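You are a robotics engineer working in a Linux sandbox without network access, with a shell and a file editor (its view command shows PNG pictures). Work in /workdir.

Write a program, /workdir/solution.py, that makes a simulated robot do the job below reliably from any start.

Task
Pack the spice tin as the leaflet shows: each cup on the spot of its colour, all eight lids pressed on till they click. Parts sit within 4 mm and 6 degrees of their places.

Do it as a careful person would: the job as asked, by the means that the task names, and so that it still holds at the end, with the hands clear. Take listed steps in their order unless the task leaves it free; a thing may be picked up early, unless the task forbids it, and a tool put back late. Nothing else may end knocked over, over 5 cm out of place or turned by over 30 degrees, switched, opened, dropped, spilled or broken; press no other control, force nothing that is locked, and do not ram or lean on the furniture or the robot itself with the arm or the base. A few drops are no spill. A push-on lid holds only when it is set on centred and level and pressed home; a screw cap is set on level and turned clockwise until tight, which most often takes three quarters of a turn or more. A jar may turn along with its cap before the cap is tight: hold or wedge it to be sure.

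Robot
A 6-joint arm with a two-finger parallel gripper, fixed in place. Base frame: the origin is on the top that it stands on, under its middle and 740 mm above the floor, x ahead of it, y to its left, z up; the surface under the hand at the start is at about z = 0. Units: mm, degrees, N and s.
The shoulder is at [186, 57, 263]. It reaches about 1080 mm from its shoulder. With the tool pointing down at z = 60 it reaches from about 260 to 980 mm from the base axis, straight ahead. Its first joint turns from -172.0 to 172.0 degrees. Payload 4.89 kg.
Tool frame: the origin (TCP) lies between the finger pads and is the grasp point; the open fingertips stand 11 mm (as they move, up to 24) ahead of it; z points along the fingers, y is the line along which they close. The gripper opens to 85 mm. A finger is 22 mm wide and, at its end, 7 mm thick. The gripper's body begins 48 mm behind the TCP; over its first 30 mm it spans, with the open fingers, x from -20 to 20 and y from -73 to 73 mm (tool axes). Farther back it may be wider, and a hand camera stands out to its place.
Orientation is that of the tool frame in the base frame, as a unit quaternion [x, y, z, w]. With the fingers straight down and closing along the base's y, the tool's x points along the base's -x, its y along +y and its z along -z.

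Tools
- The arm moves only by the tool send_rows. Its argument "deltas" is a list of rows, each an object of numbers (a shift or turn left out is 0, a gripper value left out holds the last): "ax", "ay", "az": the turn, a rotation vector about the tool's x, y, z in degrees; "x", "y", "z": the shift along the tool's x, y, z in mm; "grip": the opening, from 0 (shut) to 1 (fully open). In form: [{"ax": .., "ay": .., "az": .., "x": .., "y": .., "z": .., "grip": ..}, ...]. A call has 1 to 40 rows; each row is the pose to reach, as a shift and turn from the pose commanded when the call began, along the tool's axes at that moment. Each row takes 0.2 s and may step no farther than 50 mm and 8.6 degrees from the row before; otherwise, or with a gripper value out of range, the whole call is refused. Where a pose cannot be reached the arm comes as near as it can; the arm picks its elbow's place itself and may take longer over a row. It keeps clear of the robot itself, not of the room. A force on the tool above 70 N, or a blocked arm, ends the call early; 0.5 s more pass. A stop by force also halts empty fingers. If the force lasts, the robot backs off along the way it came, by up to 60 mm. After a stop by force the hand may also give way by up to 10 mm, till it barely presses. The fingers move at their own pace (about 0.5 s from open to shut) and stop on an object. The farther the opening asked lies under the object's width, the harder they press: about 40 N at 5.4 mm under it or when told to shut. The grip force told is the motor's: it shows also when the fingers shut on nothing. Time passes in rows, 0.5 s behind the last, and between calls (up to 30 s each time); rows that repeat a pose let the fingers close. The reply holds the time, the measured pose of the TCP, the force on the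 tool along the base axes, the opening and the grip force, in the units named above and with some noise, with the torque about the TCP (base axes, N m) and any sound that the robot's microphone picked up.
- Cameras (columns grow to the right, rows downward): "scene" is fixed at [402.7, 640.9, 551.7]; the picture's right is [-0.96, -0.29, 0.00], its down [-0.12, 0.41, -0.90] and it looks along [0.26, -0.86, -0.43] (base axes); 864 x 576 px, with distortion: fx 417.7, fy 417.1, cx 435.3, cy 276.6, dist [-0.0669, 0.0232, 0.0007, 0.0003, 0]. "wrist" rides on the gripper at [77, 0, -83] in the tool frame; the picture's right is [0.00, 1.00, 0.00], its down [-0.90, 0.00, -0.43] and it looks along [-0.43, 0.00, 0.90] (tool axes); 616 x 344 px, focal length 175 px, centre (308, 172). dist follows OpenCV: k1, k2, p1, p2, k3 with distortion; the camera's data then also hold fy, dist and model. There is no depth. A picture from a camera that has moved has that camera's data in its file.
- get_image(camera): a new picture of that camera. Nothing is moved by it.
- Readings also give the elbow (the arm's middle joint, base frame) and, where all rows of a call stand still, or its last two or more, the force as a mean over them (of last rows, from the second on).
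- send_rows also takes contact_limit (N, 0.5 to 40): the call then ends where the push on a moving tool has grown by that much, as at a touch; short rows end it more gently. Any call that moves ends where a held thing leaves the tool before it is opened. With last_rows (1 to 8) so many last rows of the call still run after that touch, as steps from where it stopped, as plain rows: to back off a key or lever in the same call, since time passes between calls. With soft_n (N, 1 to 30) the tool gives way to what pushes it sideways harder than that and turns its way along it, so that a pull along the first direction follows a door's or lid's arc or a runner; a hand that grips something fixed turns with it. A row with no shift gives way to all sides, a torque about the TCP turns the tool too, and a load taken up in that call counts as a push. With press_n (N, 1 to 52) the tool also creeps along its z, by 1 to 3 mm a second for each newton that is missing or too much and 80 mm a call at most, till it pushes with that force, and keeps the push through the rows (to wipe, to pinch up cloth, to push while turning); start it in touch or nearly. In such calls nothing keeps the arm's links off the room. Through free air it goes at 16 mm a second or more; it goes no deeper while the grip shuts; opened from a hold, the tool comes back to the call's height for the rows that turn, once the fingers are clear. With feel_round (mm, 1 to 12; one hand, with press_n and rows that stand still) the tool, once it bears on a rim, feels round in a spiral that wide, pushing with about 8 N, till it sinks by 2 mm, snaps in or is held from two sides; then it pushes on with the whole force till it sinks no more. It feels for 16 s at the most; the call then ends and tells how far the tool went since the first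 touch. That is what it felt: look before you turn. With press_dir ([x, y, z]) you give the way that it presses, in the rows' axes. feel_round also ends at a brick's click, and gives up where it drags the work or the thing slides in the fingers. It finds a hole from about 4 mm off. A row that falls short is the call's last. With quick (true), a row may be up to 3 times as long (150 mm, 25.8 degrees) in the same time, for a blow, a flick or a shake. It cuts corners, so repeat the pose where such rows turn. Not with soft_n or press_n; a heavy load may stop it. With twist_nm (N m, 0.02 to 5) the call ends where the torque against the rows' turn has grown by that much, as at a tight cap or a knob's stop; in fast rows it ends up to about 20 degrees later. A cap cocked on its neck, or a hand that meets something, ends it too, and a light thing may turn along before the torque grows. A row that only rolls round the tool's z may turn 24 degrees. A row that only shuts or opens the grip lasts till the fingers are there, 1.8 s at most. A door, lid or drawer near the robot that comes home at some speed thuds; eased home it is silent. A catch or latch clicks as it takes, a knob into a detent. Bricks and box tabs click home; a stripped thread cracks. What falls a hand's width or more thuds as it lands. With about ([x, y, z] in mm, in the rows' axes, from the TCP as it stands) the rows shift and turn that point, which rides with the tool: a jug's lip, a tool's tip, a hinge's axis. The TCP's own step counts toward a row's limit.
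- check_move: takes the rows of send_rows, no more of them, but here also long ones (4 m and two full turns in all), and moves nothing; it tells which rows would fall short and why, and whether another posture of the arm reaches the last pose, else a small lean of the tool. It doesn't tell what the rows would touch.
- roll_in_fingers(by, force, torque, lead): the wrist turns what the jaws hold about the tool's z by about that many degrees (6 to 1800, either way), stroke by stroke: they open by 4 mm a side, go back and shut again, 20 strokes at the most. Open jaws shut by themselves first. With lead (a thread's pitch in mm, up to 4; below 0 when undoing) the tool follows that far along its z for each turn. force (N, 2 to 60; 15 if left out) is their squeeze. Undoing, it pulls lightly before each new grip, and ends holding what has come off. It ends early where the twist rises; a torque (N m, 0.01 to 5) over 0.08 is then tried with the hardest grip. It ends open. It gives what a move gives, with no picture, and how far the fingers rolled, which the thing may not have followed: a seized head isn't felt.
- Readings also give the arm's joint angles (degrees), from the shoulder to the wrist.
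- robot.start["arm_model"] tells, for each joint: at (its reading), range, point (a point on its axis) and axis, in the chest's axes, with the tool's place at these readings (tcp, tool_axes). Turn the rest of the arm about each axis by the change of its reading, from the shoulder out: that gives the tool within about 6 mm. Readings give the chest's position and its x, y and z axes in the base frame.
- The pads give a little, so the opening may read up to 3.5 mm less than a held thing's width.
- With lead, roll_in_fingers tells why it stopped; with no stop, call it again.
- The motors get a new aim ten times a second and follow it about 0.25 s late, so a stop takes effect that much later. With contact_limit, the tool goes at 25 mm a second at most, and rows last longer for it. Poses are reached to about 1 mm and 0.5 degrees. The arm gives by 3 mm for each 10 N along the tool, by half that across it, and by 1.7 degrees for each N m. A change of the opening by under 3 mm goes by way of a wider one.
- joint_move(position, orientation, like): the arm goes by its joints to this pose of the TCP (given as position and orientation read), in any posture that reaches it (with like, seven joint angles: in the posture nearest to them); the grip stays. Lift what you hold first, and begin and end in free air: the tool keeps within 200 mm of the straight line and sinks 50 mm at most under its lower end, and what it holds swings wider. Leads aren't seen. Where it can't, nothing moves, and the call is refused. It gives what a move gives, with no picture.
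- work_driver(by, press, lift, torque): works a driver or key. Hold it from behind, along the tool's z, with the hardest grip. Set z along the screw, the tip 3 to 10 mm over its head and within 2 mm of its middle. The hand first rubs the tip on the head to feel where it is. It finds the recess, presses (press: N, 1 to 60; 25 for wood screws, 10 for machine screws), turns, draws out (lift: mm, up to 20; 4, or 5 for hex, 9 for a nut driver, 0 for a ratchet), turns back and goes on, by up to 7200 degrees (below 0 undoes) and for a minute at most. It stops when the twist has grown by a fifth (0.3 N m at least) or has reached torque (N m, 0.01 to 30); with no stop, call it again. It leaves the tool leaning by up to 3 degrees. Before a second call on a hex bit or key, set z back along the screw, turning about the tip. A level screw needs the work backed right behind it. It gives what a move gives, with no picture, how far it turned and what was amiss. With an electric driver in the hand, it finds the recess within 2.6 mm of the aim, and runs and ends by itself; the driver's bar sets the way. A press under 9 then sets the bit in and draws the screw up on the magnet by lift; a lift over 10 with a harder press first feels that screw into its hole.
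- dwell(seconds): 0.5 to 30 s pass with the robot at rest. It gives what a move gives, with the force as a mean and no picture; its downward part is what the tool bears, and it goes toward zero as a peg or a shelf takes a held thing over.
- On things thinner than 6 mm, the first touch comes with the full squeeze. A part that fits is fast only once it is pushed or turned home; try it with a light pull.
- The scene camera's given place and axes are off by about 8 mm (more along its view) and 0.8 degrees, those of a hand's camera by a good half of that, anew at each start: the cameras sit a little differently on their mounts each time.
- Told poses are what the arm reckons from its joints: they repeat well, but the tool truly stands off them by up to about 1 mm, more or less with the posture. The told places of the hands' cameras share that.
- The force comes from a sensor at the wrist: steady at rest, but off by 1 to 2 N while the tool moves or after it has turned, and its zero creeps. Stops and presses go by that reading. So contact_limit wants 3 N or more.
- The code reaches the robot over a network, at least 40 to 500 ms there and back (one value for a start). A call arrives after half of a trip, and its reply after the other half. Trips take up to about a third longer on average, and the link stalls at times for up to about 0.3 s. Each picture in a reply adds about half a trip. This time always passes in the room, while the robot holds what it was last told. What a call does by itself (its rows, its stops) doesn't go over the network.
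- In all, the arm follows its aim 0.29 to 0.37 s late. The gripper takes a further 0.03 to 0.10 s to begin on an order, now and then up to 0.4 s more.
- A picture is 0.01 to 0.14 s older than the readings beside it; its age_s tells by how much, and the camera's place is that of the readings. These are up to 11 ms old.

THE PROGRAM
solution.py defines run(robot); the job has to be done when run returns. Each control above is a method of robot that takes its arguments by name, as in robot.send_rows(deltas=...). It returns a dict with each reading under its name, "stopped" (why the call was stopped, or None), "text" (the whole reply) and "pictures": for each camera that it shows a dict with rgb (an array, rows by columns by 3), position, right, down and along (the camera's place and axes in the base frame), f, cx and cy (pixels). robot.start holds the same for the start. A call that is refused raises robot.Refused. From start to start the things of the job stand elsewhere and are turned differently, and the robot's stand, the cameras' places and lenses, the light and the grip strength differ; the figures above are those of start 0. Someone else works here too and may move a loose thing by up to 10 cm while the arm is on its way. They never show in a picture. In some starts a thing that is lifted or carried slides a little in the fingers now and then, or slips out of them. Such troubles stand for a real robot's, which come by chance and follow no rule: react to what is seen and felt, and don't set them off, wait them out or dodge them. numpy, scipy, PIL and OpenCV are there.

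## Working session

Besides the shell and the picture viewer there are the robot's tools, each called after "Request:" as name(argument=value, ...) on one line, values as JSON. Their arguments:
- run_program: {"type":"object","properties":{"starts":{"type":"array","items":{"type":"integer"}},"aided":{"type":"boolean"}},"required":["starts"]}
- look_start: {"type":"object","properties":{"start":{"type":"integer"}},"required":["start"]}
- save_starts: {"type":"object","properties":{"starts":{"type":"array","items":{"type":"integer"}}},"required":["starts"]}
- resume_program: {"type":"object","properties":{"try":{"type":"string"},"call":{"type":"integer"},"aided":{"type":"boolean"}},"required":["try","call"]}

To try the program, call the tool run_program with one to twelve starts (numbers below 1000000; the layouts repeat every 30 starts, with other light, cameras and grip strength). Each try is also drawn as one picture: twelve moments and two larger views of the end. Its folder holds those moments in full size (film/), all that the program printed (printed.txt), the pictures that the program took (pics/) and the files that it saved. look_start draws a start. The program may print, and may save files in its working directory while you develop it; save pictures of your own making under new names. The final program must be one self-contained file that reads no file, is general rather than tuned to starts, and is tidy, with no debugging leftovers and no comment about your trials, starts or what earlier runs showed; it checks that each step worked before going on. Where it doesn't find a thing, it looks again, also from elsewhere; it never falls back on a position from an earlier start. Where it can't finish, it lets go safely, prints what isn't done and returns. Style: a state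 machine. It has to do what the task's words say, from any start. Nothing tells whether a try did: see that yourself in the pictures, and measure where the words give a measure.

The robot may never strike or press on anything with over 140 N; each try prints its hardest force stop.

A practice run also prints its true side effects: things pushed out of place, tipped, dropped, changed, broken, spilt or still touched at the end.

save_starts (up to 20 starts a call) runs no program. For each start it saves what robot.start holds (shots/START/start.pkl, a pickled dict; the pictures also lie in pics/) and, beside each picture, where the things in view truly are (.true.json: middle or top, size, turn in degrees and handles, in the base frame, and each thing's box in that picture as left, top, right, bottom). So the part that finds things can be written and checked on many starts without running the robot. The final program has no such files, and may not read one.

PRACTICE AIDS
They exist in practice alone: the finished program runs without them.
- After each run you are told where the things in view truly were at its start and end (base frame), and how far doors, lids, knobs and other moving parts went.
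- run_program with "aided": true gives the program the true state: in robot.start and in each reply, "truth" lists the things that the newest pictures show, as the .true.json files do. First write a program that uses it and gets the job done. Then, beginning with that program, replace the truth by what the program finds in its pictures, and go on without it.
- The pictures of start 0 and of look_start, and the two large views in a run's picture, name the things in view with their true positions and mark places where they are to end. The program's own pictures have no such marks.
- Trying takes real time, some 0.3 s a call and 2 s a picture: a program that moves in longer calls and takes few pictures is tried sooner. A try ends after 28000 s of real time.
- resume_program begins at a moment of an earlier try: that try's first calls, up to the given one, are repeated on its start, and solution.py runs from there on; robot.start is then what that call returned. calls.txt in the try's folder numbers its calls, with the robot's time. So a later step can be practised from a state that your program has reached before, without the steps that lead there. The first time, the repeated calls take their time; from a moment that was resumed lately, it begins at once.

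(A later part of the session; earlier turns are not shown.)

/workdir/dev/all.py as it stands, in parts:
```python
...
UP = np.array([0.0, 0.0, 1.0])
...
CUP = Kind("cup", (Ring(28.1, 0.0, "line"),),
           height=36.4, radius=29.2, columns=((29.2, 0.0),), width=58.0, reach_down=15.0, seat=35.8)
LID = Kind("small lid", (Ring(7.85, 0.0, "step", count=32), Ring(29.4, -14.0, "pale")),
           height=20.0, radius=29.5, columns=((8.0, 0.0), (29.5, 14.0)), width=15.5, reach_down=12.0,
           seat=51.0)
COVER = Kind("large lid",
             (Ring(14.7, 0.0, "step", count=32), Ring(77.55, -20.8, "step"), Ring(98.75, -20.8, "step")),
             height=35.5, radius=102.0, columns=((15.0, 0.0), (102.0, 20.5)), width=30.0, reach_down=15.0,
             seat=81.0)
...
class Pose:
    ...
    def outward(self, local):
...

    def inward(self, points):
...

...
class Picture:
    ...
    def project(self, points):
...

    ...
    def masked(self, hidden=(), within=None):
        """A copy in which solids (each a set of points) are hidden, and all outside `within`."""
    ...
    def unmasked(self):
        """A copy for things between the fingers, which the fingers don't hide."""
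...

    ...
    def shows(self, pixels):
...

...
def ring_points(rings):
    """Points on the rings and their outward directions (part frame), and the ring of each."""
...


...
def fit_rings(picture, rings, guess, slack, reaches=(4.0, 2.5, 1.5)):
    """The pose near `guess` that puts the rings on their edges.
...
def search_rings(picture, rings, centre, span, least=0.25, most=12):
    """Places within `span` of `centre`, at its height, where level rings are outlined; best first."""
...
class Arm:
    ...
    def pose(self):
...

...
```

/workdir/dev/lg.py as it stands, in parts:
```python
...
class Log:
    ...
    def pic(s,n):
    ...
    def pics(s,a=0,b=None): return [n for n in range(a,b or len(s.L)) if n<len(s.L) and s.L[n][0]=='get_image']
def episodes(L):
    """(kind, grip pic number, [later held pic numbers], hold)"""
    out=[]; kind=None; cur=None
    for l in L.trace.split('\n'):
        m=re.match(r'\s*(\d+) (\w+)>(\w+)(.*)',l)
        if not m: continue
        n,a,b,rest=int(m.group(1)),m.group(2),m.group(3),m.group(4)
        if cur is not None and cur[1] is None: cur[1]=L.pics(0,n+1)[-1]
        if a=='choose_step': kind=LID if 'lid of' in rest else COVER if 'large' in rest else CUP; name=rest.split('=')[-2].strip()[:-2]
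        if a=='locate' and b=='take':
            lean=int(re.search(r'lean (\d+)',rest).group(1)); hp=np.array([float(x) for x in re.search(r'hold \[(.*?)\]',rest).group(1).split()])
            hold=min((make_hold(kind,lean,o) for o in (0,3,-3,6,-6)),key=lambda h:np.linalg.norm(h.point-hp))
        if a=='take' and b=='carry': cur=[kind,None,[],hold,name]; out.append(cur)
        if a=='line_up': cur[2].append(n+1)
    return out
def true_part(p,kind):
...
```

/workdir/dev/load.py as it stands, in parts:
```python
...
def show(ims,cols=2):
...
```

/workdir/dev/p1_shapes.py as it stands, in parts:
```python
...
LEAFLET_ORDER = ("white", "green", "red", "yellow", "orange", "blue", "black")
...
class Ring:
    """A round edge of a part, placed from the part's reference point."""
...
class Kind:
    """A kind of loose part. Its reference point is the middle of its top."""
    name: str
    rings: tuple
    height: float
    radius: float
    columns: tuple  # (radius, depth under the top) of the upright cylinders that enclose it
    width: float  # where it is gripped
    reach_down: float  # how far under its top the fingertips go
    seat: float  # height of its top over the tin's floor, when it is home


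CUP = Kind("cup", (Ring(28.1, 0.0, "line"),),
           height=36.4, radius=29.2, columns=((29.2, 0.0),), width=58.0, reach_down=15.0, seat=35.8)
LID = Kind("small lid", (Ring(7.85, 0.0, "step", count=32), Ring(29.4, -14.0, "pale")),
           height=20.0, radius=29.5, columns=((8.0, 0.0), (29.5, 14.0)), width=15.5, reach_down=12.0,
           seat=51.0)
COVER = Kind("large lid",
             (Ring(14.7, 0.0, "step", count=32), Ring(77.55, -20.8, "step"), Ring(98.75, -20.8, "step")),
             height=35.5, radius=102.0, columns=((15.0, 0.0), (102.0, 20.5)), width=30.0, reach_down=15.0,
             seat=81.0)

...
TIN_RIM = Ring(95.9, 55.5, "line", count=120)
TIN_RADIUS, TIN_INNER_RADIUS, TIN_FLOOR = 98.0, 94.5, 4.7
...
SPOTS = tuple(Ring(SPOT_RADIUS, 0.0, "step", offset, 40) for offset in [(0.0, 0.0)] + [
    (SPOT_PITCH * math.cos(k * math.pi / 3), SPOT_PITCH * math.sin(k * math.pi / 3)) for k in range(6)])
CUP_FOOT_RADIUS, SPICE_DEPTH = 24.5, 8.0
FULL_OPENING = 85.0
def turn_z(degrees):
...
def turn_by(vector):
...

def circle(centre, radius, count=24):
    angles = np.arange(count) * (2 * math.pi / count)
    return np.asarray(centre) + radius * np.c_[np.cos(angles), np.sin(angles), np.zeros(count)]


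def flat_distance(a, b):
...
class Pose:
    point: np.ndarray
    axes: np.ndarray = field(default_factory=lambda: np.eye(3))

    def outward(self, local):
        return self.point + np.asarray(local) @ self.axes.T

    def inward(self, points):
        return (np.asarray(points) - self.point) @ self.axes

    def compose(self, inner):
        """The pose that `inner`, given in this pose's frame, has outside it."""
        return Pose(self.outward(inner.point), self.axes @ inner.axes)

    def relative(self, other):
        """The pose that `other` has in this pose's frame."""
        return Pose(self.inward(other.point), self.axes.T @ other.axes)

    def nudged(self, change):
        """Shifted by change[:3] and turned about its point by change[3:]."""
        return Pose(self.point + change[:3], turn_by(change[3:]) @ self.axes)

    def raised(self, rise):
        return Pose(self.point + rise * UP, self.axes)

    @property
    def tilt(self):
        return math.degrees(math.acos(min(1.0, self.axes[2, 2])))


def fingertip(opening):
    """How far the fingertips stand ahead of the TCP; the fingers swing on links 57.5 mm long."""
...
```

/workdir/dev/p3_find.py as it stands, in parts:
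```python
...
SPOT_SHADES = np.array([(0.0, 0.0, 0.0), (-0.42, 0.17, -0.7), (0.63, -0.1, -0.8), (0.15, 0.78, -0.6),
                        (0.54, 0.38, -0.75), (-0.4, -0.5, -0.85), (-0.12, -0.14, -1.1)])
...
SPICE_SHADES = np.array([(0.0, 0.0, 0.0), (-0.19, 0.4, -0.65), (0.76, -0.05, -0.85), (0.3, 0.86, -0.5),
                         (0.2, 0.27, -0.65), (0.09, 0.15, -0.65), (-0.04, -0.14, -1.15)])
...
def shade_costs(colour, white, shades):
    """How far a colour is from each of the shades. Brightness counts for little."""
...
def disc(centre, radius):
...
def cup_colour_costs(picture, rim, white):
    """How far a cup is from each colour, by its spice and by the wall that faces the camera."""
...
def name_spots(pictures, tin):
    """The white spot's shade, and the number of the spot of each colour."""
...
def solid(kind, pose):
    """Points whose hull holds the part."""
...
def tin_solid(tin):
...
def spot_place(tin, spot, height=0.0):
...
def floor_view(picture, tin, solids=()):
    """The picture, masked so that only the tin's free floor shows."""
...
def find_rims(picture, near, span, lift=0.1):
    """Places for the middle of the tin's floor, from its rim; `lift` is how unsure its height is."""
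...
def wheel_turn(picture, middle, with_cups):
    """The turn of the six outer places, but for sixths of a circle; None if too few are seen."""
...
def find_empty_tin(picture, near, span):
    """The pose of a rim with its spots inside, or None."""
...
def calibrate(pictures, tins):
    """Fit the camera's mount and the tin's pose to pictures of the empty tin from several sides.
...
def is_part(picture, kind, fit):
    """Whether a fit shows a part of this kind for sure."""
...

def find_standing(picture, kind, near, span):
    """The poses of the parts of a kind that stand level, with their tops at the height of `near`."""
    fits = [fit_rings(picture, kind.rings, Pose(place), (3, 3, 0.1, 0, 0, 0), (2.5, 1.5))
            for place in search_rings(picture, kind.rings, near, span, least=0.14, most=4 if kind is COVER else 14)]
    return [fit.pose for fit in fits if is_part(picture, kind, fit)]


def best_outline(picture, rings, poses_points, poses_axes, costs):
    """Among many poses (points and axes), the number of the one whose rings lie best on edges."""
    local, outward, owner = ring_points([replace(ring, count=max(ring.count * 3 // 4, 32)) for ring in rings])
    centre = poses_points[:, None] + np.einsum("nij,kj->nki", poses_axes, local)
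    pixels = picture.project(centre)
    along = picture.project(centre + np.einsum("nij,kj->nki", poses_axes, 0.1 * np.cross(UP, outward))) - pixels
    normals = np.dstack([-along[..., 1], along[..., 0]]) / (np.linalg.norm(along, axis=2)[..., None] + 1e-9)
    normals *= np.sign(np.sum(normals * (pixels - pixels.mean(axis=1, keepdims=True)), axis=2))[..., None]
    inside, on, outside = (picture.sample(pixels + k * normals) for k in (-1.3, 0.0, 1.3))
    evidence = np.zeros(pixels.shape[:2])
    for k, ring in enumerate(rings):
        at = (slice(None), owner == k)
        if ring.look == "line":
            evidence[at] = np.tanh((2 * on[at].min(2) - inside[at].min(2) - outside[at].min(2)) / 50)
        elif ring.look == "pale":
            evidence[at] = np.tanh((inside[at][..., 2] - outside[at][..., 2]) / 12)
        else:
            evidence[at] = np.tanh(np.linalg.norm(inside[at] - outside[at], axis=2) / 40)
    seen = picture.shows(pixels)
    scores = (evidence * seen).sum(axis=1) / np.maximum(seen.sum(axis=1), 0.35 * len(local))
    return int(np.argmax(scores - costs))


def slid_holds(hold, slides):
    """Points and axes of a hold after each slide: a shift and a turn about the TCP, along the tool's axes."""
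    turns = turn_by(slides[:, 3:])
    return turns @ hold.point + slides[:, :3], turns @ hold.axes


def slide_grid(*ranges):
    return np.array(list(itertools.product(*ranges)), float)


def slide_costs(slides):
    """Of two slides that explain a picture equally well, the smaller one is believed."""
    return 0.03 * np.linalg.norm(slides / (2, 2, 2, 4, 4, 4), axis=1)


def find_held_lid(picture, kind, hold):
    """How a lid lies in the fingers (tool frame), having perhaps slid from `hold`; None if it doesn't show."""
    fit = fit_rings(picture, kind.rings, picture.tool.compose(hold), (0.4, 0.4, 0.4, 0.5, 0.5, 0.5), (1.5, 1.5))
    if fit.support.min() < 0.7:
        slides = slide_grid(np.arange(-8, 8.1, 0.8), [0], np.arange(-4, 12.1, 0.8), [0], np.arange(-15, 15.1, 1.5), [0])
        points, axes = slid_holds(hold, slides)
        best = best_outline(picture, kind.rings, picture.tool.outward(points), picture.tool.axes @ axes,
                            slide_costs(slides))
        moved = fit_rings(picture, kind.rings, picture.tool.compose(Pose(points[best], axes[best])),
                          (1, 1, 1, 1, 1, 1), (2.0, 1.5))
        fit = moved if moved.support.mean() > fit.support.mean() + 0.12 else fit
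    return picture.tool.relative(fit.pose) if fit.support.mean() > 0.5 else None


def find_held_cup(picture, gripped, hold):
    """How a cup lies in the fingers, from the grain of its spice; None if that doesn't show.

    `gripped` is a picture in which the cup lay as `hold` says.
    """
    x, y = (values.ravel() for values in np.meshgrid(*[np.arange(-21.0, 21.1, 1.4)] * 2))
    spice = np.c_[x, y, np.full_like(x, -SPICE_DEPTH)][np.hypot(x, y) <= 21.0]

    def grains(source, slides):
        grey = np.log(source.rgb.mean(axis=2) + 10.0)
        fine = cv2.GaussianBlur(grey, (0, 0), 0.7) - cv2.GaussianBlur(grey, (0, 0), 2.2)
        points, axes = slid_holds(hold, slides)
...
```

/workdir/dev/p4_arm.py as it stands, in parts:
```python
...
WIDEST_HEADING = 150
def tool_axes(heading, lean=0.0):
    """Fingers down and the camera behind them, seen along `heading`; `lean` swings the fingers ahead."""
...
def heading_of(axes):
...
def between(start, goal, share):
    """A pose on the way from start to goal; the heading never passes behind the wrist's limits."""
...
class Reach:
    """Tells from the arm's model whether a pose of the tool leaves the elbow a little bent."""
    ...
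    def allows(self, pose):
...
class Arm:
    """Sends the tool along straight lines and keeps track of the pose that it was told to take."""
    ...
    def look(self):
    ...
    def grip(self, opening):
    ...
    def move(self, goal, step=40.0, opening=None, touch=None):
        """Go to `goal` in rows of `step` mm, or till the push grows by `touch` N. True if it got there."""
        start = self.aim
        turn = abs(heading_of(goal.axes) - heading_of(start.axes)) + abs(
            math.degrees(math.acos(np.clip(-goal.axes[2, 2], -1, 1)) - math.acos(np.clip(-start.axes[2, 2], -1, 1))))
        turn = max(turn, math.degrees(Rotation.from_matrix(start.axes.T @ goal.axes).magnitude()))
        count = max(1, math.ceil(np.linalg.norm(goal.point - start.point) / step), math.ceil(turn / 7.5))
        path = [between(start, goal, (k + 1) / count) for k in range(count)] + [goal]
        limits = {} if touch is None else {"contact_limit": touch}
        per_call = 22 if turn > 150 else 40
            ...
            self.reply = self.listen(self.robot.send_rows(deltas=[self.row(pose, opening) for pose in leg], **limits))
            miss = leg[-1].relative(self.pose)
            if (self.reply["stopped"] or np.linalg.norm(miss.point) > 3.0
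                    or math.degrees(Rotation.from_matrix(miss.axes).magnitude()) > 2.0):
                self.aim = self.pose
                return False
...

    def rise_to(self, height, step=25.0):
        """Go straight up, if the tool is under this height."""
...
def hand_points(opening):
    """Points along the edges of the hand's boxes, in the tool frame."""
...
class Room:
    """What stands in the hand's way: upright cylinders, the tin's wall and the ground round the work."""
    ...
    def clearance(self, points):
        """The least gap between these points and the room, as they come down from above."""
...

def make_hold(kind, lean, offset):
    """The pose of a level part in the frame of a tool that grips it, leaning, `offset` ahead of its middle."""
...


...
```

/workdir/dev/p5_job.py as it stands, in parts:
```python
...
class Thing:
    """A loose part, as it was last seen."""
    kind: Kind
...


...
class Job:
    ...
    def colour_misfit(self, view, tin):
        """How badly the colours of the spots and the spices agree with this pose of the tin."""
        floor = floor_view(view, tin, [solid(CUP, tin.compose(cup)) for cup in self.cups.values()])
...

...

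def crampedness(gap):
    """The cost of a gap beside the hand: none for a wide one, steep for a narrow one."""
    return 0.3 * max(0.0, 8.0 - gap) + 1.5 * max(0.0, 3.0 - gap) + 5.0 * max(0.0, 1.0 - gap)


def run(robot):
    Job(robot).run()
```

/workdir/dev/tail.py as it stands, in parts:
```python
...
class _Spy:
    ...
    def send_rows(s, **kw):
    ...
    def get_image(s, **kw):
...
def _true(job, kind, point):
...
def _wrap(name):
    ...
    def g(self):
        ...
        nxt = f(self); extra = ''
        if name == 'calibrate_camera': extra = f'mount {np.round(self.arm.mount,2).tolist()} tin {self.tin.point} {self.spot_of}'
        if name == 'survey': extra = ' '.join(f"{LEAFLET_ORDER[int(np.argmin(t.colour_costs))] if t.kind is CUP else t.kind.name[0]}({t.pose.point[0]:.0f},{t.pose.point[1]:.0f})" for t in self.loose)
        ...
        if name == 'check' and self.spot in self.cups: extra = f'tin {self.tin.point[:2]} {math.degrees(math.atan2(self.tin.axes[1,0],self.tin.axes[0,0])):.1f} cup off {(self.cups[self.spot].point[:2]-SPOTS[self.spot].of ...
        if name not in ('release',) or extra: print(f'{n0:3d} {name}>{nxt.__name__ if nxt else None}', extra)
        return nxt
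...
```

View /workdir/m.png

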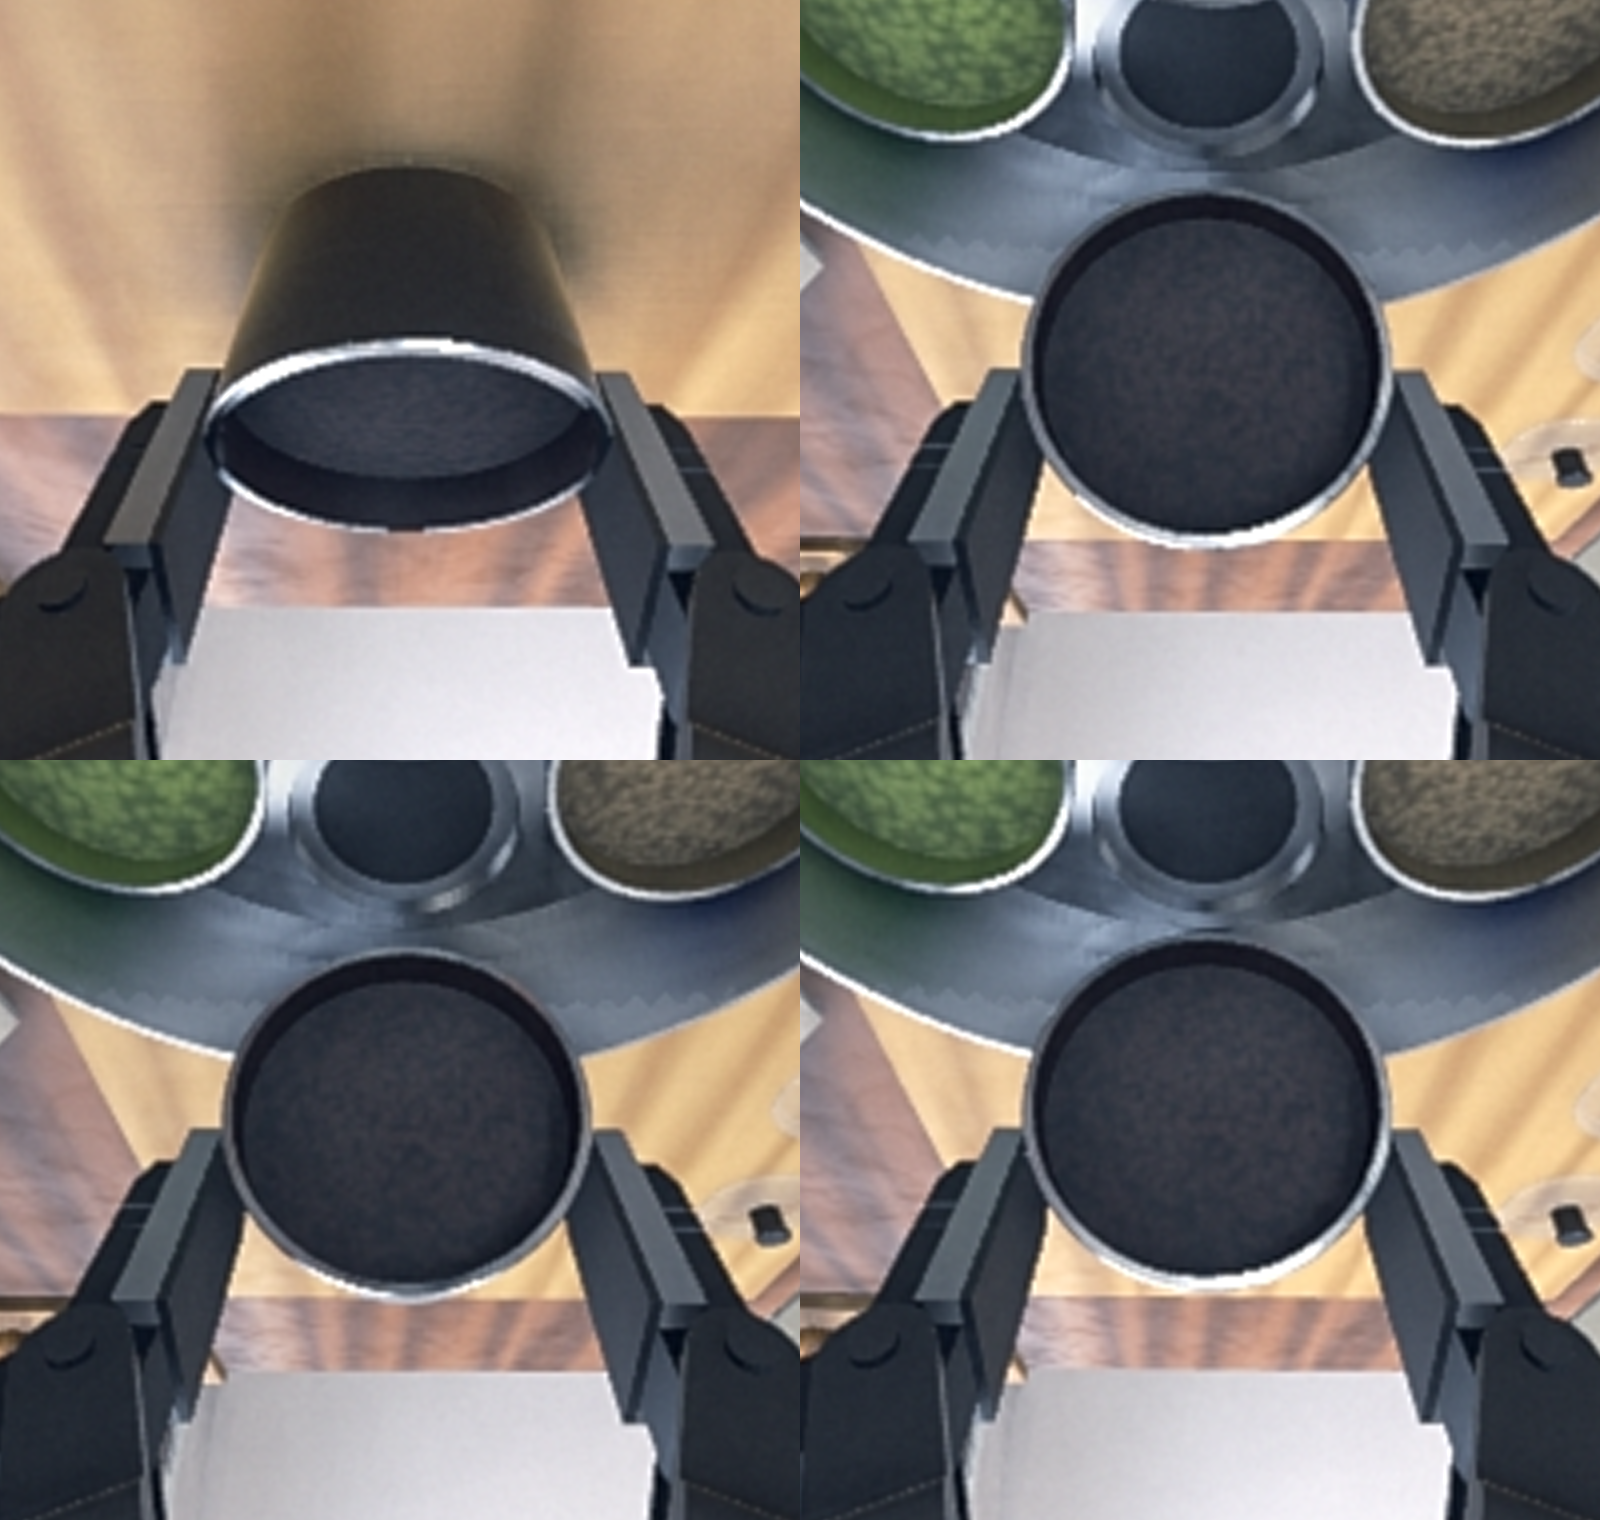

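```bash
cd /workdir; cat > dev/slides.py <<'E'
exec(open('/workdir/dev/lg.py').read())
for d in sys.argv[1:]:
    L=Log(d); row=[]
    for kind,g,hs,hold,name in episodes(L):
        if not hs: continue
        p=L.pic(g); q=L.pic(hs[0]); a=true_part(p,kind); b=true_part(q,kind)
        dd=q.tool.inward(b['centre'])-hold.outward((0,0,-kind.height/2))
        ws=[L.L[n][2]['gripper_width'] for n in range(g-1 if kind is CUP else g+2,hs[0]) if L.L[n][0]=='send_rows']
        if np.abs(dd-(0,0,1)).max()>1.9 or b['tilt']>1: print(d[5:],name,hold.point,'d',dd,a['tilt'],b['tilt'],ws)
E
python3 dev/slides.py runs/010_*; cp solution.py dev/keep_solution.py
cat > solution.py <<'E'
import numpy as np
from scipy.spatial.transform import Rotation as R
def run(robot):
    M=R.from_quat(robot.start['orientation']).as_matrix()
    for k in range(7):
        rows=[dict(zip('xyz',(M.T@np.array([-20.2*(j+1),-1.85*(j+1),0])).tolist())) for j in range(2)]
        o=robot.send_rows(deltas=rows)
        p=robot.get_image(camera='wrist'); T=p['truth']; T=T['things'] if isinstance(T,dict) else T
        t=[t for t in T if 'black' in t['name']][0]
        print(o['time'],o['position'],o['gripper_width'],np.round(np.array(t['centre'])-o['position'],1),t['tilt'])
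E
```

```text
010_start11 yellow cup [3.   0.   4.48] d [-0.72  0.39  3.72] 0 0 [56.8, 56.8, 56.4]
010_start11 lid of the green cup [ 0.    0.   12.46] d [-0.55  0.29 -0.26] 0 2 [15.6, 15.6, 15.6]
010_start12 large lid [0.   0.   8.71] d [-0.3  -0.25 -1.06] 0 0 [30.0, 30.0, 30.0]
010_start13 yellow cup [-3.    0.    4.48] d [-1.45 -0.17  1.71] 0 4 [57.2, 57.2, 56.4]
010_start13 black cup [5.56 0.   1.05] d [-10.58  -0.25  10.38] 0 73 [58.0, 58.4, 57.2]
010_start14 large lid [0.   0.   8.71] d [-0.2   0.05 -0.96] 0 0 [30.0, 30.0, 30.0]
010_start16 black cup [5.56 0.   1.05] d [ 0.69 -0.2   0.93] 0 2 [58.0, 58.0, 58.0]
010_start8 lid of the black cup [ 0.    0.   12.46] d [-0.32 -0.54 -2.16] 0 1 [15.6, 15.6, 15.6]
```

Request:
resume_program(try="010_start13", call=154, aided=true)

```text
start 13: the program ran to its end; ended at 277 s after 14 calls; force stops 0; side effects: wj cup black is still touched; picture: runs/011_start13/film.png
truly, at the start (base frame, mm): spice tin middle [700.0, -35.0, 42.0], turned -180.0 degrees; white spice cup middle [1045.0, -100.0, 30.0], turned -180.0 degrees; yellow spice cup middle [865.0, -10.0, 30.0], turned -180.0 degrees; red spice cup middle [1045.0, 80.0, 30.0], turned -180.0 degrees; green spice cup middle [955.0, -100.0, 30.0], turned -180.0 degrees; black spice cup middle [1045.0, -10.0, 30.0], turned -180.0 degrees; blue spice cup middle [955.0, -10.0, 30.0], turned -180.0 degrees; orange spice cup middle [865.0, -100.0, 30.0], turned -180.0 degrees; small clear lid middle [970.0, 133.0, 22.0], turned -180.0 degrees; small clear lid middle [880.0, 133.0, 22.0], turned -180.0 degrees; small clear lid middle [790.0, 133.0, 22.0], turned -180.0 degrees; small clear lid middle [700.0, 133.0, 22.0], turned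 -180.0 degrees; small clear lid middle [610.0, 133.0, 22.0], turned -180.0 degrees; small clear lid middle [520.0, 133.0, 22.0], turned -180.0 degrees; small clear lid middle [430.0, 133.0, 22.0], turned -180.0 degrees; large window lid middle [450.0, -35.0, 31.0], turned 180.0 degrees
truly, at the end (base frame, mm): spice tin middle [700.0, -35.0, 42.0], turned -180.0 degrees; white spice cup middle [700.0, -35.0, 34.0], turned -180.0 degrees; yellow spice cup middle [637.0, -36.0, 34.0], turned -175.0 degrees; red spice cup middle [668.0, -90.0, 34.0], turned 40.0 degrees; green spice cup middle [730.0, -88.0, 34.0], turned 175.0 degrees; black spice cup middle [762.0, -36.0, 90.0], turned 180.0 degrees; blue spice cup middle [731.0, 19.0, 34.0], turned -180.0 degrees; orange spice cup middle [667.0, 19.0, 34.0], turned -179.0 degrees; small clear lid middle [970.0, 133.0, 22.0], turned -180.0 degrees; small clear lid middle [880.0, 133.0, 22.0], turned -180.0 degrees; small clear lid middle [790.0, 133.0, 22.0], turned -180.0 degrees; small clear lid middle [700.0, 133.0, 22.0], turned -180.0 degrees; small clear lid middle [610.0, 133.0, 22.0], turned -180.0 degrees; small clear lid middle [520.0, 133.0, 22.0], turned -180.0 degrees; small clear lid middle [430.0, 133.0, 22.0], turned -180.0 degrees; large window lid middle [450.0, -35.0, 31.0], turned -180.0 degrees
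267.9 [1008.5, -13.8, 125.5] 58.4 [ -4.5  -0.2 -35.5] 1
269.4 [967.7, -17.5, 126.0] 58.4 [ -3.7  -0.5 -35. ] 1
270.8 [927.6, -21.3, 125.3] 58.4 [ -4.6  -0.7 -35.3] 1
272.1 [886.7, -25.2, 125.1] 58.4 [ -3.7  -0.8 -35.1] 1
273.6 [846.7, -28.8, 125.3] 58.4 [ -3.7  -0.2 -35.3] 1
275.0 [807.2, -32.6, 125.6] 58.4 [ -4.2  -0.4 -35.6] 1
276.4 [766.0, -36.3, 125.0] 58.4 [ -4.    0.3 -35. ] 1
```

```bash
cd /workdir; python3 - <<'E'
exec(open('/workdir/dev/lg.py').read())
rows={}
for d in sorted(glob.glob('runs/009_*')+glob.glob('runs/010_*')):
    L=Log(d); kind=None
    st=[(int(m.group(1)),m.group(2),m.group(3)) for m in re.finditer(r'^\s*(\d+) (\w+)>(.*)',L.trace,re.M)]
    for (n,a,rest),(n2,_,_) in zip(st,st[1:]):
        if a=='choose_step': kind=LID if 'lid of' in rest else COVER if 'large' in rest else CUP; name=rest.split('=')[-2].strip()[:-2]
        if a in('locate','take') and L.pics(n+1,n2+1):
            p=L.pic(L.pics(n+1,n2+1)[0]); t=true_part(p,kind)
            if kind is CUP: t=[t for t in p.truth if t['name'].startswith(name[:4]) and 'cup' in t['name']][0]
            top=np.array(t['centre'])+UP*(kind.height/2+.6)
            f=fit_rings(p,kind.rings,Pose(top),(3,3,.1,0,0,0),(2.5,1.5))
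            rows.setdefault((a,name if kind is CUP else kind.name),[]).append([f.support.min(),f.in_view.min(),*(f.pose.point-top)[:2]])
for k,v in sorted(rows.items()):
    v=np.array(v); print(k,len(v),'sup',np.sort(v[:,0])[:4],'view',np.sort(v[:,1])[:2],'err mean',v[:,2:].mean(0),'max',np.abs(v[:,2:]).max(0))
E
```

```text
('locate', 'black cup') 16 sup [0.98 0.98 0.98 0.98] view [1. 1.] err mean [0.15 0.19] max [1.57 1.29]
('locate', 'blue cup') 17 sup [0.98 1.   1.   1.  ] view [0.81 1.  ] err mean [ 0.02 -0.25] max [1.35 1.24]
('locate', 'green cup') 16 sup [0.92 0.92 0.98 1.  ] view [1. 1.] err mean [ 0.17 -0.08] max [1.   0.93]
('locate', 'large lid') 14 sup [0.38 0.39 0.39 0.41] view [0.86 0.88] err mean [ 0.15 -0.25] max [0.84 1.08]
('locate', 'orange cup') 16 sup [1. 1. 1. 1.] view [1. 1.] err mean [ 0.07 -0.11] max [0.85 0.93]
('locate', 'red cup') 17 sup [0.98 0.98 1.   1.  ] view [1. 1.] err mean [0.1  0.07] max [1.32 1.09]
('locate', 'small lid') 103 sup [0.78 0.78 0.78 0.78] view [1. 1.] err mean [-0.31 -0.09] max [2.54 1.24]
('locate', 'white cup') 18 sup [0.72 0.77 0.77 0.77] view [1. 1.] err mean [-0.07  0.02] max [1.26 1.21]
('locate', 'yellow cup') 15 sup [0.86 0.88 0.88 0.91] view [1. 1.] err mean [ 0.04 -0.09] max [1.39 0.82]
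('take', 'black cup') 16 sup [0.7  0.88 0.92 0.92] view [1. 1.] err mean [-0.09  0.15] max [1.31 1.05]
('take', 'blue cup') 16 sup [0.89 0.92 0.95 0.95] view [0.52 1.  ] err mean [-0.04 -0.41] max [1.33 1.37]
('take', 'green cup') 16 sup [0.67 0.86 0.88 0.88] view [1. 1.] err mean [0.06 0.12] max [0.93 0.84]
('take', 'large lid') 14 sup [0.38 0.38 0.38 0.41] view [0.78 0.8 ] err mean [ 0.28 -0.13] max [0.88 0.66]
('take', 'orange cup') 16 sup [0.78 0.81 0.89 0.91] view [1. 1.] err mean [0.05 0.08] max [1.06 1.02]
('take', 'red cup') 17 sup [0.81 0.94 0.95 0.95] view [1. 1.] err mean [-0.19  0.07] max [1.07 1.22]
('take', 'small lid') 100 sup [0.81 0.88 0.91 0.91] view [0.69 0.69] err mean [-0.38 -0.06] max [1.43 1.05]
('take', 'white cup') 16 sup [0.58 0.8  0.83 0.83] view [1. 1.] err mean [-0.39  0.01] max [1.72 1.04]
('take', 'yellow cup') 15 sup [0.75 0.83 0.86 0.88] view [1. 1.] err mean [-0.14  0.08] max [1.18 0.78]
```

```bash
cd /workdir; python3 - <<'E'
exec(open('/workdir/dev/lg.py').read())
for d in sorted(glob.glob('runs/009_*')+glob.glob('runs/010_*')):
    L=Log(d); kind=None
    st=[(int(m.group(1)),m.group(2),m.group(3)) for m in re.finditer(r'^\s*(\d+) (\w+)>(.*)',L.trace,re.M)]
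    for (n,a,rest),(n2,_,_) in zip(st,st[1:]):
        if a=='choose_step': kind=LID if 'lid of' in rest else COVER if 'large' in rest else CUP
        if kind is COVER and a in('locate',) and L.pics(n+1,n2+1):
            top=np.array([float(x) for x in re.search(r'at \[(.*?)\]',rest).group(1).split()])
            p=L.pic(L.pics(n+1,n2+1)[0]); q=L.pic(L.pics(n2+1)[0]); s=''
            for pic in (p,q):
              for z in (.1,1.5):
                f=fit_rings(pic,kind.rings,Pose(top),(3,3,z,0,0,0),(2.5,1.5)); s+=' %s %.1f'%(f.support,f.pose.point[2])
            print(d[-7:],s)
E
```

```text
_start2  [0.84 0.84 0.95] 47.8 [0.84 0.84 0.95] 47.6 [0.75 0.96 0.94] 47.8 [0.78 0.94 0.96] 47.9
_start4  [0.88 0.95 1.  ] 47.6 [0.84 0.95 1.  ] 47.1 [0.84 0.96 0.96] 47.6 [0.84 0.96 0.94] 47.3
_start5  [0.84 0.91 0.98] 47.6 [0.78 0.94 1.  ] 47.1 [0.81 0.98 0.96] 47.6 [0.78 0.98 0.96] 47.2
_start6  [0.84 0.83 0.93] 48.3 [0.81 0.88 1.  ] 47.5 [0.84 0.88 0.98] 48.3 [0.81 0.96 0.94] 47.7
_start7  [0.84 0.94 1.  ] 48.0 [0.81 0.94 1.  ] 47.7 [0.78 0.98 0.96] 48.0 [0.81 0.98 0.92] 47.7
_start1  [0.78 0.95 0.98] 47.9 [0.78 0.94 1.  ] 47.7 [0.78 1.   0.98] 47.9 [0.75 1.   0.94] 47.6
start10  [0.88 0.91 1.  ] 47.5 [0.78 0.92 0.98] 46.9 [0.81 1.   0.96] 47.5 [0.78 1.   0.92] 47.2
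start11  [0.84 0.95 0.93] 47.9 [0.81 0.95 1.  ] 47.4 [0.84 1.   0.98] 47.9 [0.84 1.   0.94] 47.4
start12  [0.84 0.89 0.98] 48.0 [0.81 0.89 0.95] 47.5 [0.81 0.98 0.98] 47.9 [0.78 0.98 0.94] 47.5
start14  [0.88 0.84 1.  ] 47.7 [0.88 0.84 1.  ] 47.2 [0.88 1.   1.  ] 47.6 [0.88 1.   0.92] 47.3
start15  [0.88 0.91 1.  ] 48.0 [0.84 0.92 1.  ] 47.8 [0.84 1.   1.  ] 47.9 [0.75 1.   0.98] 47.6
start16  [0.88 0.97 0.97] 48.1 [0.84 0.98 0.97] 47.7 [0.81 0.98 0.94] 48.1 [0.84 0.98 0.94] 47.8
_start8  [0.88 0.94 1.  ] 48.0 [0.84 0.95 1.  ] 47.6 [0.78 0.98 0.98] 47.9 [0.81 1.   0.94] 47.4
_start9  [0.84 0.91 0.98] 48.8 [0.88 0.91 1.  ] 48.3 [0.78 1.   0.98] 48.8 [0.78 1.   0.94] 48.3
```

```bash
cd /workdir; git init -q dev 2>/dev/null; (cd dev && git add p*.py tail.py && git -c user.name=x -c user.email=x@x commit -qm v1); python3 - <<'E'
def sub(p,pairs):
    s=open(p).read()
    for a,b in pairs:
        assert a in s,(p,a)
        s=s.replace(a,b)
    open(p,'w').write(s)

sub('dev/p1_shapes.py',[
('''    reach_down: float  # how far under its top the fingertips go
''','''    depths: tuple  # how far under its top the fingertips may go, the surest grip first
    release_gap: float  # how much the fingers open to let it go
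'''),
('''           height=36.4, radius=29.2, columns=((29.2, 0.0),), width=58.0, reach_down=15.0, seat=35.8)''',
 '''           height=36.4, radius=29.2, columns=((29.2, 0.0),), width=58.0, depths=(24.0, 19.0, 15.0),
           release_gap=5.5, seat=35.8)'''),
('''width=15.5, reach_down=12.0,
           seat=51.0)''','''width=15.5, depths=(12.0,),
           release_gap=12.0, seat=51.0)'''),
('''width=30.0, reach_down=15.0,
             seat=81.0)''','''width=30.0, depths=(18.0,),
             release_gap=14.0, seat=81.0)'''),
('''def circle(''','''def angle_between(axes, others):
    return math.degrees(Rotation.from_matrix(axes.T @ others).magnitude())


def circle('''),
('''    @property
    def tilt''','''    def backed(self, distance):
        """Moved along its own z."""
        return Pose(self.outward(distance * UP), self.axes)

    @property
    def tilt'''),
('''return math.degrees(math.acos(min(1.0, self.axes[2, 2])))''','''return math.degrees(math.acos(np.clip(self.axes[2, 2], -1.0, 1.0)))'''),
])

s=open('dev/p3_find.py').read()
a=s.index('def find_standing('); b=s.index('def best_outline')
s=s[:a]+'''def fit_standing(picture, kind, pose):
    """Fit a part whose height and tilt are known. Only the large lid shows its height well."""
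    return fit_rings(picture, kind.rings, pose, (3, 3, 1.0 if kind is COVER else 0.1, 0, 0, 0), (3.0, 1.5))


def find_standing(picture, kind, near, span):
    """The poses of the parts of a kind that stand level, with their tops at the height of `near`."""
    places = search_rings(picture, kind.rings, near, span, least=0.14, most=4 if kind is COVER else 14)
    fits = [fit_standing(picture, kind, Pose(place)) for place in places]
    return [fit.pose for fit in fits if is_part(picture, kind, fit)]


'''+s[b:]
a=s.index('def slid_holds(')
s=s[:a]+'''def slid_holds(hold, slides):
    """Points and axes of a hold after each slide: a shift and a turn about the part's top (tool axes)."""
    return hold.point + slides[:, :3], turn_by(slides[:, 3:]) @ hold.axes


def slide_grid(*ranges):
    return np.array(list(itertools.product(*ranges)), float)


def slide_costs(slides):
    """Of two slides that explain a picture equally well, the smaller one is believed."""
    return 0.03 * np.log1p(np.linalg.norm(slides / (1, 1, 1, 2, 2, 2), axis=1))


def fit_slid(picture, kind, hold):
    """Fit a part that may have slid or swung far from `hold` (tool frame)."""
    reach = kind.depths[0] + 4.0
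    swings = np.r_[-75:-15:4, -15:15:2, 15:76:4] if kind is CUP else np.r_[-16:17:2]
    slides = slide_grid(np.arange(-12, 14.1), [0], np.arange(-5, reach), [0], swings, [0])
    points, axes = slid_holds(hold, slides)
    points, axes = picture.tool.outward(points), picture.tool.axes @ axes
    scores = np.concatenate([outline_scores(picture, kind.rings, points[batch], axes[batch])
                             for batch in np.array_split(np.arange(len(slides)), 20)])
    best = np.argmax(scores - slide_costs(slides))
    return fit_rings(picture, kind.rings, Pose(points[best], axes[best]), (1, 1, 1, 1, 1, 1), (2.0, 1.5))


def find_held_lid(picture, kind, hold):
    """How a lid lies in the fingers (tool frame), having perhaps slid from `hold`; None if it doesn't show."""
    fit = fit_rings(picture, kind.rings, picture.tool.compose(hold), (0.4, 0.4, 0.4, 0.5, 0.5, 0.5), (1.5, 1.5))
    if fit.support.min() < 0.7:
        slid = fit_slid(picture, kind, hold)
        fit = slid if slid.support.mean() > fit.support.mean() + 0.12 else fit
    return picture.tool.relative(fit.pose) if fit.support.mean() > 0.5 else None


def find_held_cup(picture, gripped, hold):
    """How a cup lies in the fingers, from the grain of its spice; None if it is far from `hold`.

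    `gripped` is a picture in which the cup lay as `hold` says.
    """
    x, y = (values.ravel() for values in np.meshgrid(*[np.arange(-21.0, 21.1, 1.4)] * 2))
    spice = np.c_[x, y, np.full_like(x, -SPICE_DEPTH)][np.hypot(x, y) <= 21.0]

    def grains(source, slides):
        grey = np.log(source.rgb.mean(axis=2) + 10.0)
        fine = cv2.GaussianBlur(grey, (0, 0), 0.7) - cv2.GaussianBlur(grey, (0, 0), 2.2)
        points, axes = slid_holds(hold, slides)
        pixels = source.project(source.tool.outward(points[:, None] + spice @ axes.transpose(0, 2, 1)))
        values = cv2.remap(fine, pixels.astype(np.float32), None, cv2.INTER_CUBIC)
        values = np.tanh(values / (np.abs(values).mean(axis=1, keepdims=True) + 1e-6))
        values -= values.mean(axis=1, keepdims=True)
        return values / (np.linalg.norm(values, axis=1, keepdims=True) + 1e-6)

    pattern = grains(gripped, np.zeros((1, 6)))[0]

    def best_of(slides):
        scores = np.concatenate([grains(picture, batch) @ pattern for batch in np.array_split(slides, 12)])
        best = np.argmax(scores - slide_costs(slides))
        return slides[best], scores[best]

    slide, likeness = best_of(slide_grid(np.arange(-8, 8.1, 0.8), (-0.8, 0, 0.8), np.arange(-5.6, 14.5, 0.8),
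                                         [0], np.arange(-15, 15.1, 3.0), [0]))
    around = slide_grid(*[(-1, 0, 1)] * 3, [0], (-2, 0, 2), (-2, 0, 2))
    for step in (0.6, 0.6, 0.3, 0.3, 0.15):
        slide, likeness = best_of(slide + step * around)
    return hold.nudged(slide) if likeness > 0.4 else None
'''
s=s.replace('''def best_outline(picture, rings, poses_points, poses_axes, costs):
    """Among many poses (points and axes), the number of the one whose rings lie best on edges."""''','''def outline_scores(picture, rings, poses_points, poses_axes):
    """For each of many poses (points and axes), how well the rings lie on edges."""''')
s=s.replace('''    scores = (evidence * seen).sum(axis=1) / np.maximum(seen.sum(axis=1), 0.35 * len(local))
    return int(np.argmax(scores - costs))''','''    return (evidence * seen).sum(axis=1) / np.maximum(seen.sum(axis=1), 0.35 * len(local))''')
open('dev/p3_find.py','w').write(s)

s=open('dev/p4_arm.py').read()
a=s.index('        turn = abs(heading_of'); b=s.index('        count = max(1')
s=s[:a]+'''        marks = [between(start, goal, share).axes for share in np.linspace(0.0, 1.0, 7)]
        turn = sum(map(angle_between, marks, marks[1:]))
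'''+s[b:]
s=s.replace('''            miss = leg[-1].relative(self.pose)
            if (self.reply["stopped"] or np.linalg.norm(miss.point) > 3.0
                    or math.degrees(Rotation.from_matrix(miss.axes).magnitude()) > 2.0):''','''            if (self.reply["stopped"] or np.linalg.norm(leg[-1].point - self.pose.point) > 3.0
                    or angle_between(leg[-1].axes, self.pose.axes) > 2.0):''')
a=s.index('def make_hold(')
s=s[:a]+'''def crampedness(gap):
    """The cost of a gap beside the hand: none for a wide one, steep for a narrow one."""
    return 0.3 * max(0.0, 8.0 - gap) + 1.5 * max(0.0, 3.0 - gap) + 5.0 * max(0.0, 1.0 - gap)


def make_hold(kind, lean, offset, depth):
    """The pose of a level part in the frame of a tool that grips it, leaning, `offset` ahead of its middle."""
    axes = tool_axes(0.0, lean)
    corner = 0.0 if kind is CUP else 11.0 * math.sin(math.radians(lean))
    along = (depth - corner) / math.cos(math.radians(lean)) - fingertip(kind.width)
    return Pose(np.array([offset, 0.0, 0.0]) + along * axes[:, 2], axes).relative(Pose(np.zeros(3)))


def tool_pose(hold, part, heading):
    """The pose of the tool that puts the held part's top and axis where the pose `part` has them."""
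    axes = part.axes @ turn_z(heading - heading_of(hold.axes.T)) @ hold.axes.T
    return Pose(part.point - axes @ hold.point, axes)
'''
open('dev/p4_arm.py','w').write(s)
E
git -C dev mv p5_job.py p6_job.py
cat > dev/p5_scene.py <<'E'


# ---------------------------------------------------------------------------------------------
# What is known of the table
# ---------------------------------------------------------------------------------------------

@dataclass(eq=False)
class Thing:
    """A loose part, as it was last seen."""
    kind: Kind
    pose: Pose
    grain: float = math.inf  # the size of a pixel in the picture that gave the pose
    colour_costs: np.ndarray = None
    astray: bool = False  # it doesn't stand level on the board


class Scene:
    """The tin, what is packed in it and the loose parts round it."""

    def __init__(self, tin, pictures):
        self.tin = tin
        self.board = tin.point[2] - TIN_FLOOR
        self.white, self.spot_of = name_spots(pictures, tin)
        self.ground = circle(tin.point, TIN_RADIUS)  # points that are known to lie over the board
        self.loose = []
        self.cups = {}  # spot: the place of the cup's middle on the tin's floor
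        self.lids = set()  # the spots whose lids have clicked
        self.covered = False

    def seat(self, kind, spot):
        """Where the top of a part is to end."""
        middle = self.cups[spot] if kind is LID else SPOTS[spot].offset
        return Pose(self.tin.outward((*middle, kind.seat)))

    def cup_solids(self, tin):
        return [solid(CUP, Pose(tin.outward((*middle, CUP.seat)))) for middle in self.cups.values()]

    def highest(self):
        tin = self.tin.point[2] + (COVER.seat if self.covered else TIN_RIM.height)
        return max([tin] + [thing.pose.point[2] + thing.kind.radius * math.sin(math.radians(thing.pose.tilt))
                            for thing in self.loose])

    def room(self, without=None):
        parts = [(thing.kind, thing.pose.point) for thing in self.loose if thing is not without]
        parts += [(CUP, self.tin.outward((*middle, CUP.seat))) for middle in self.cups.values()]
        parts += [(LID, self.seat(LID, spot).point) for spot in self.lids]
        columns = [(*point[:2], radius, point[2] - depth) for kind, point in parts for radius, depth in kind.columns]
        covered = np.vstack([self.ground, circle(self.tin.point, TIN_RADIUS)]
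                            + [circle(thing.pose.point, thing.kind.radius) for thing in self.loose])
        return Room(columns, self.tin, ConvexHull(covered[:, :2]).equations, self.board)

    def free_places(self, kind):
        """Poses on the board with room for a part: roomy ones near the tin first."""
        low, high = self.ground[:, :2].min(axis=0), self.ground[:, :2].max(axis=0)
        places = np.array(list(itertools.product(*(np.arange(a, b, 10.0) for a, b in zip(low, high)))))
        edges = ConvexHull(self.ground[:, :2]).equations
        places = places[(places @ edges[:, :2].T + edges[:, 2]).max(axis=1) < 8.0 - kind.radius]
        others = [(self.tin.point, TIN_RADIUS)] + [(thing.pose.point, thing.kind.radius) for thing in self.loose]
        gaps = np.array([np.linalg.norm(places - point[:2], axis=1) - radius - kind.radius for point, radius in others])
        order = np.argsort(0.02 * gaps[0] - np.minimum(gaps.min(axis=0), 30.0))
        return [Pose(np.r_[places[k], self.board + kind.height]) for k in order if gaps[:, k].min() > 10.0]

    def cup_of(self, colour):
        """The loose cup of this colour, or None."""
        cups = [thing for thing in self.loose if thing.kind is CUP]
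        wanted = [k for k, name in enumerate(LEAFLET_ORDER) if self.spot_of[name] not in self.cups]
        costs = np.array([thing.colour_costs[wanted] for thing in cups]).reshape(len(cups), len(wanted))
        return next((cups[row] for row, column in zip(*linear_sum_assignment(costs))
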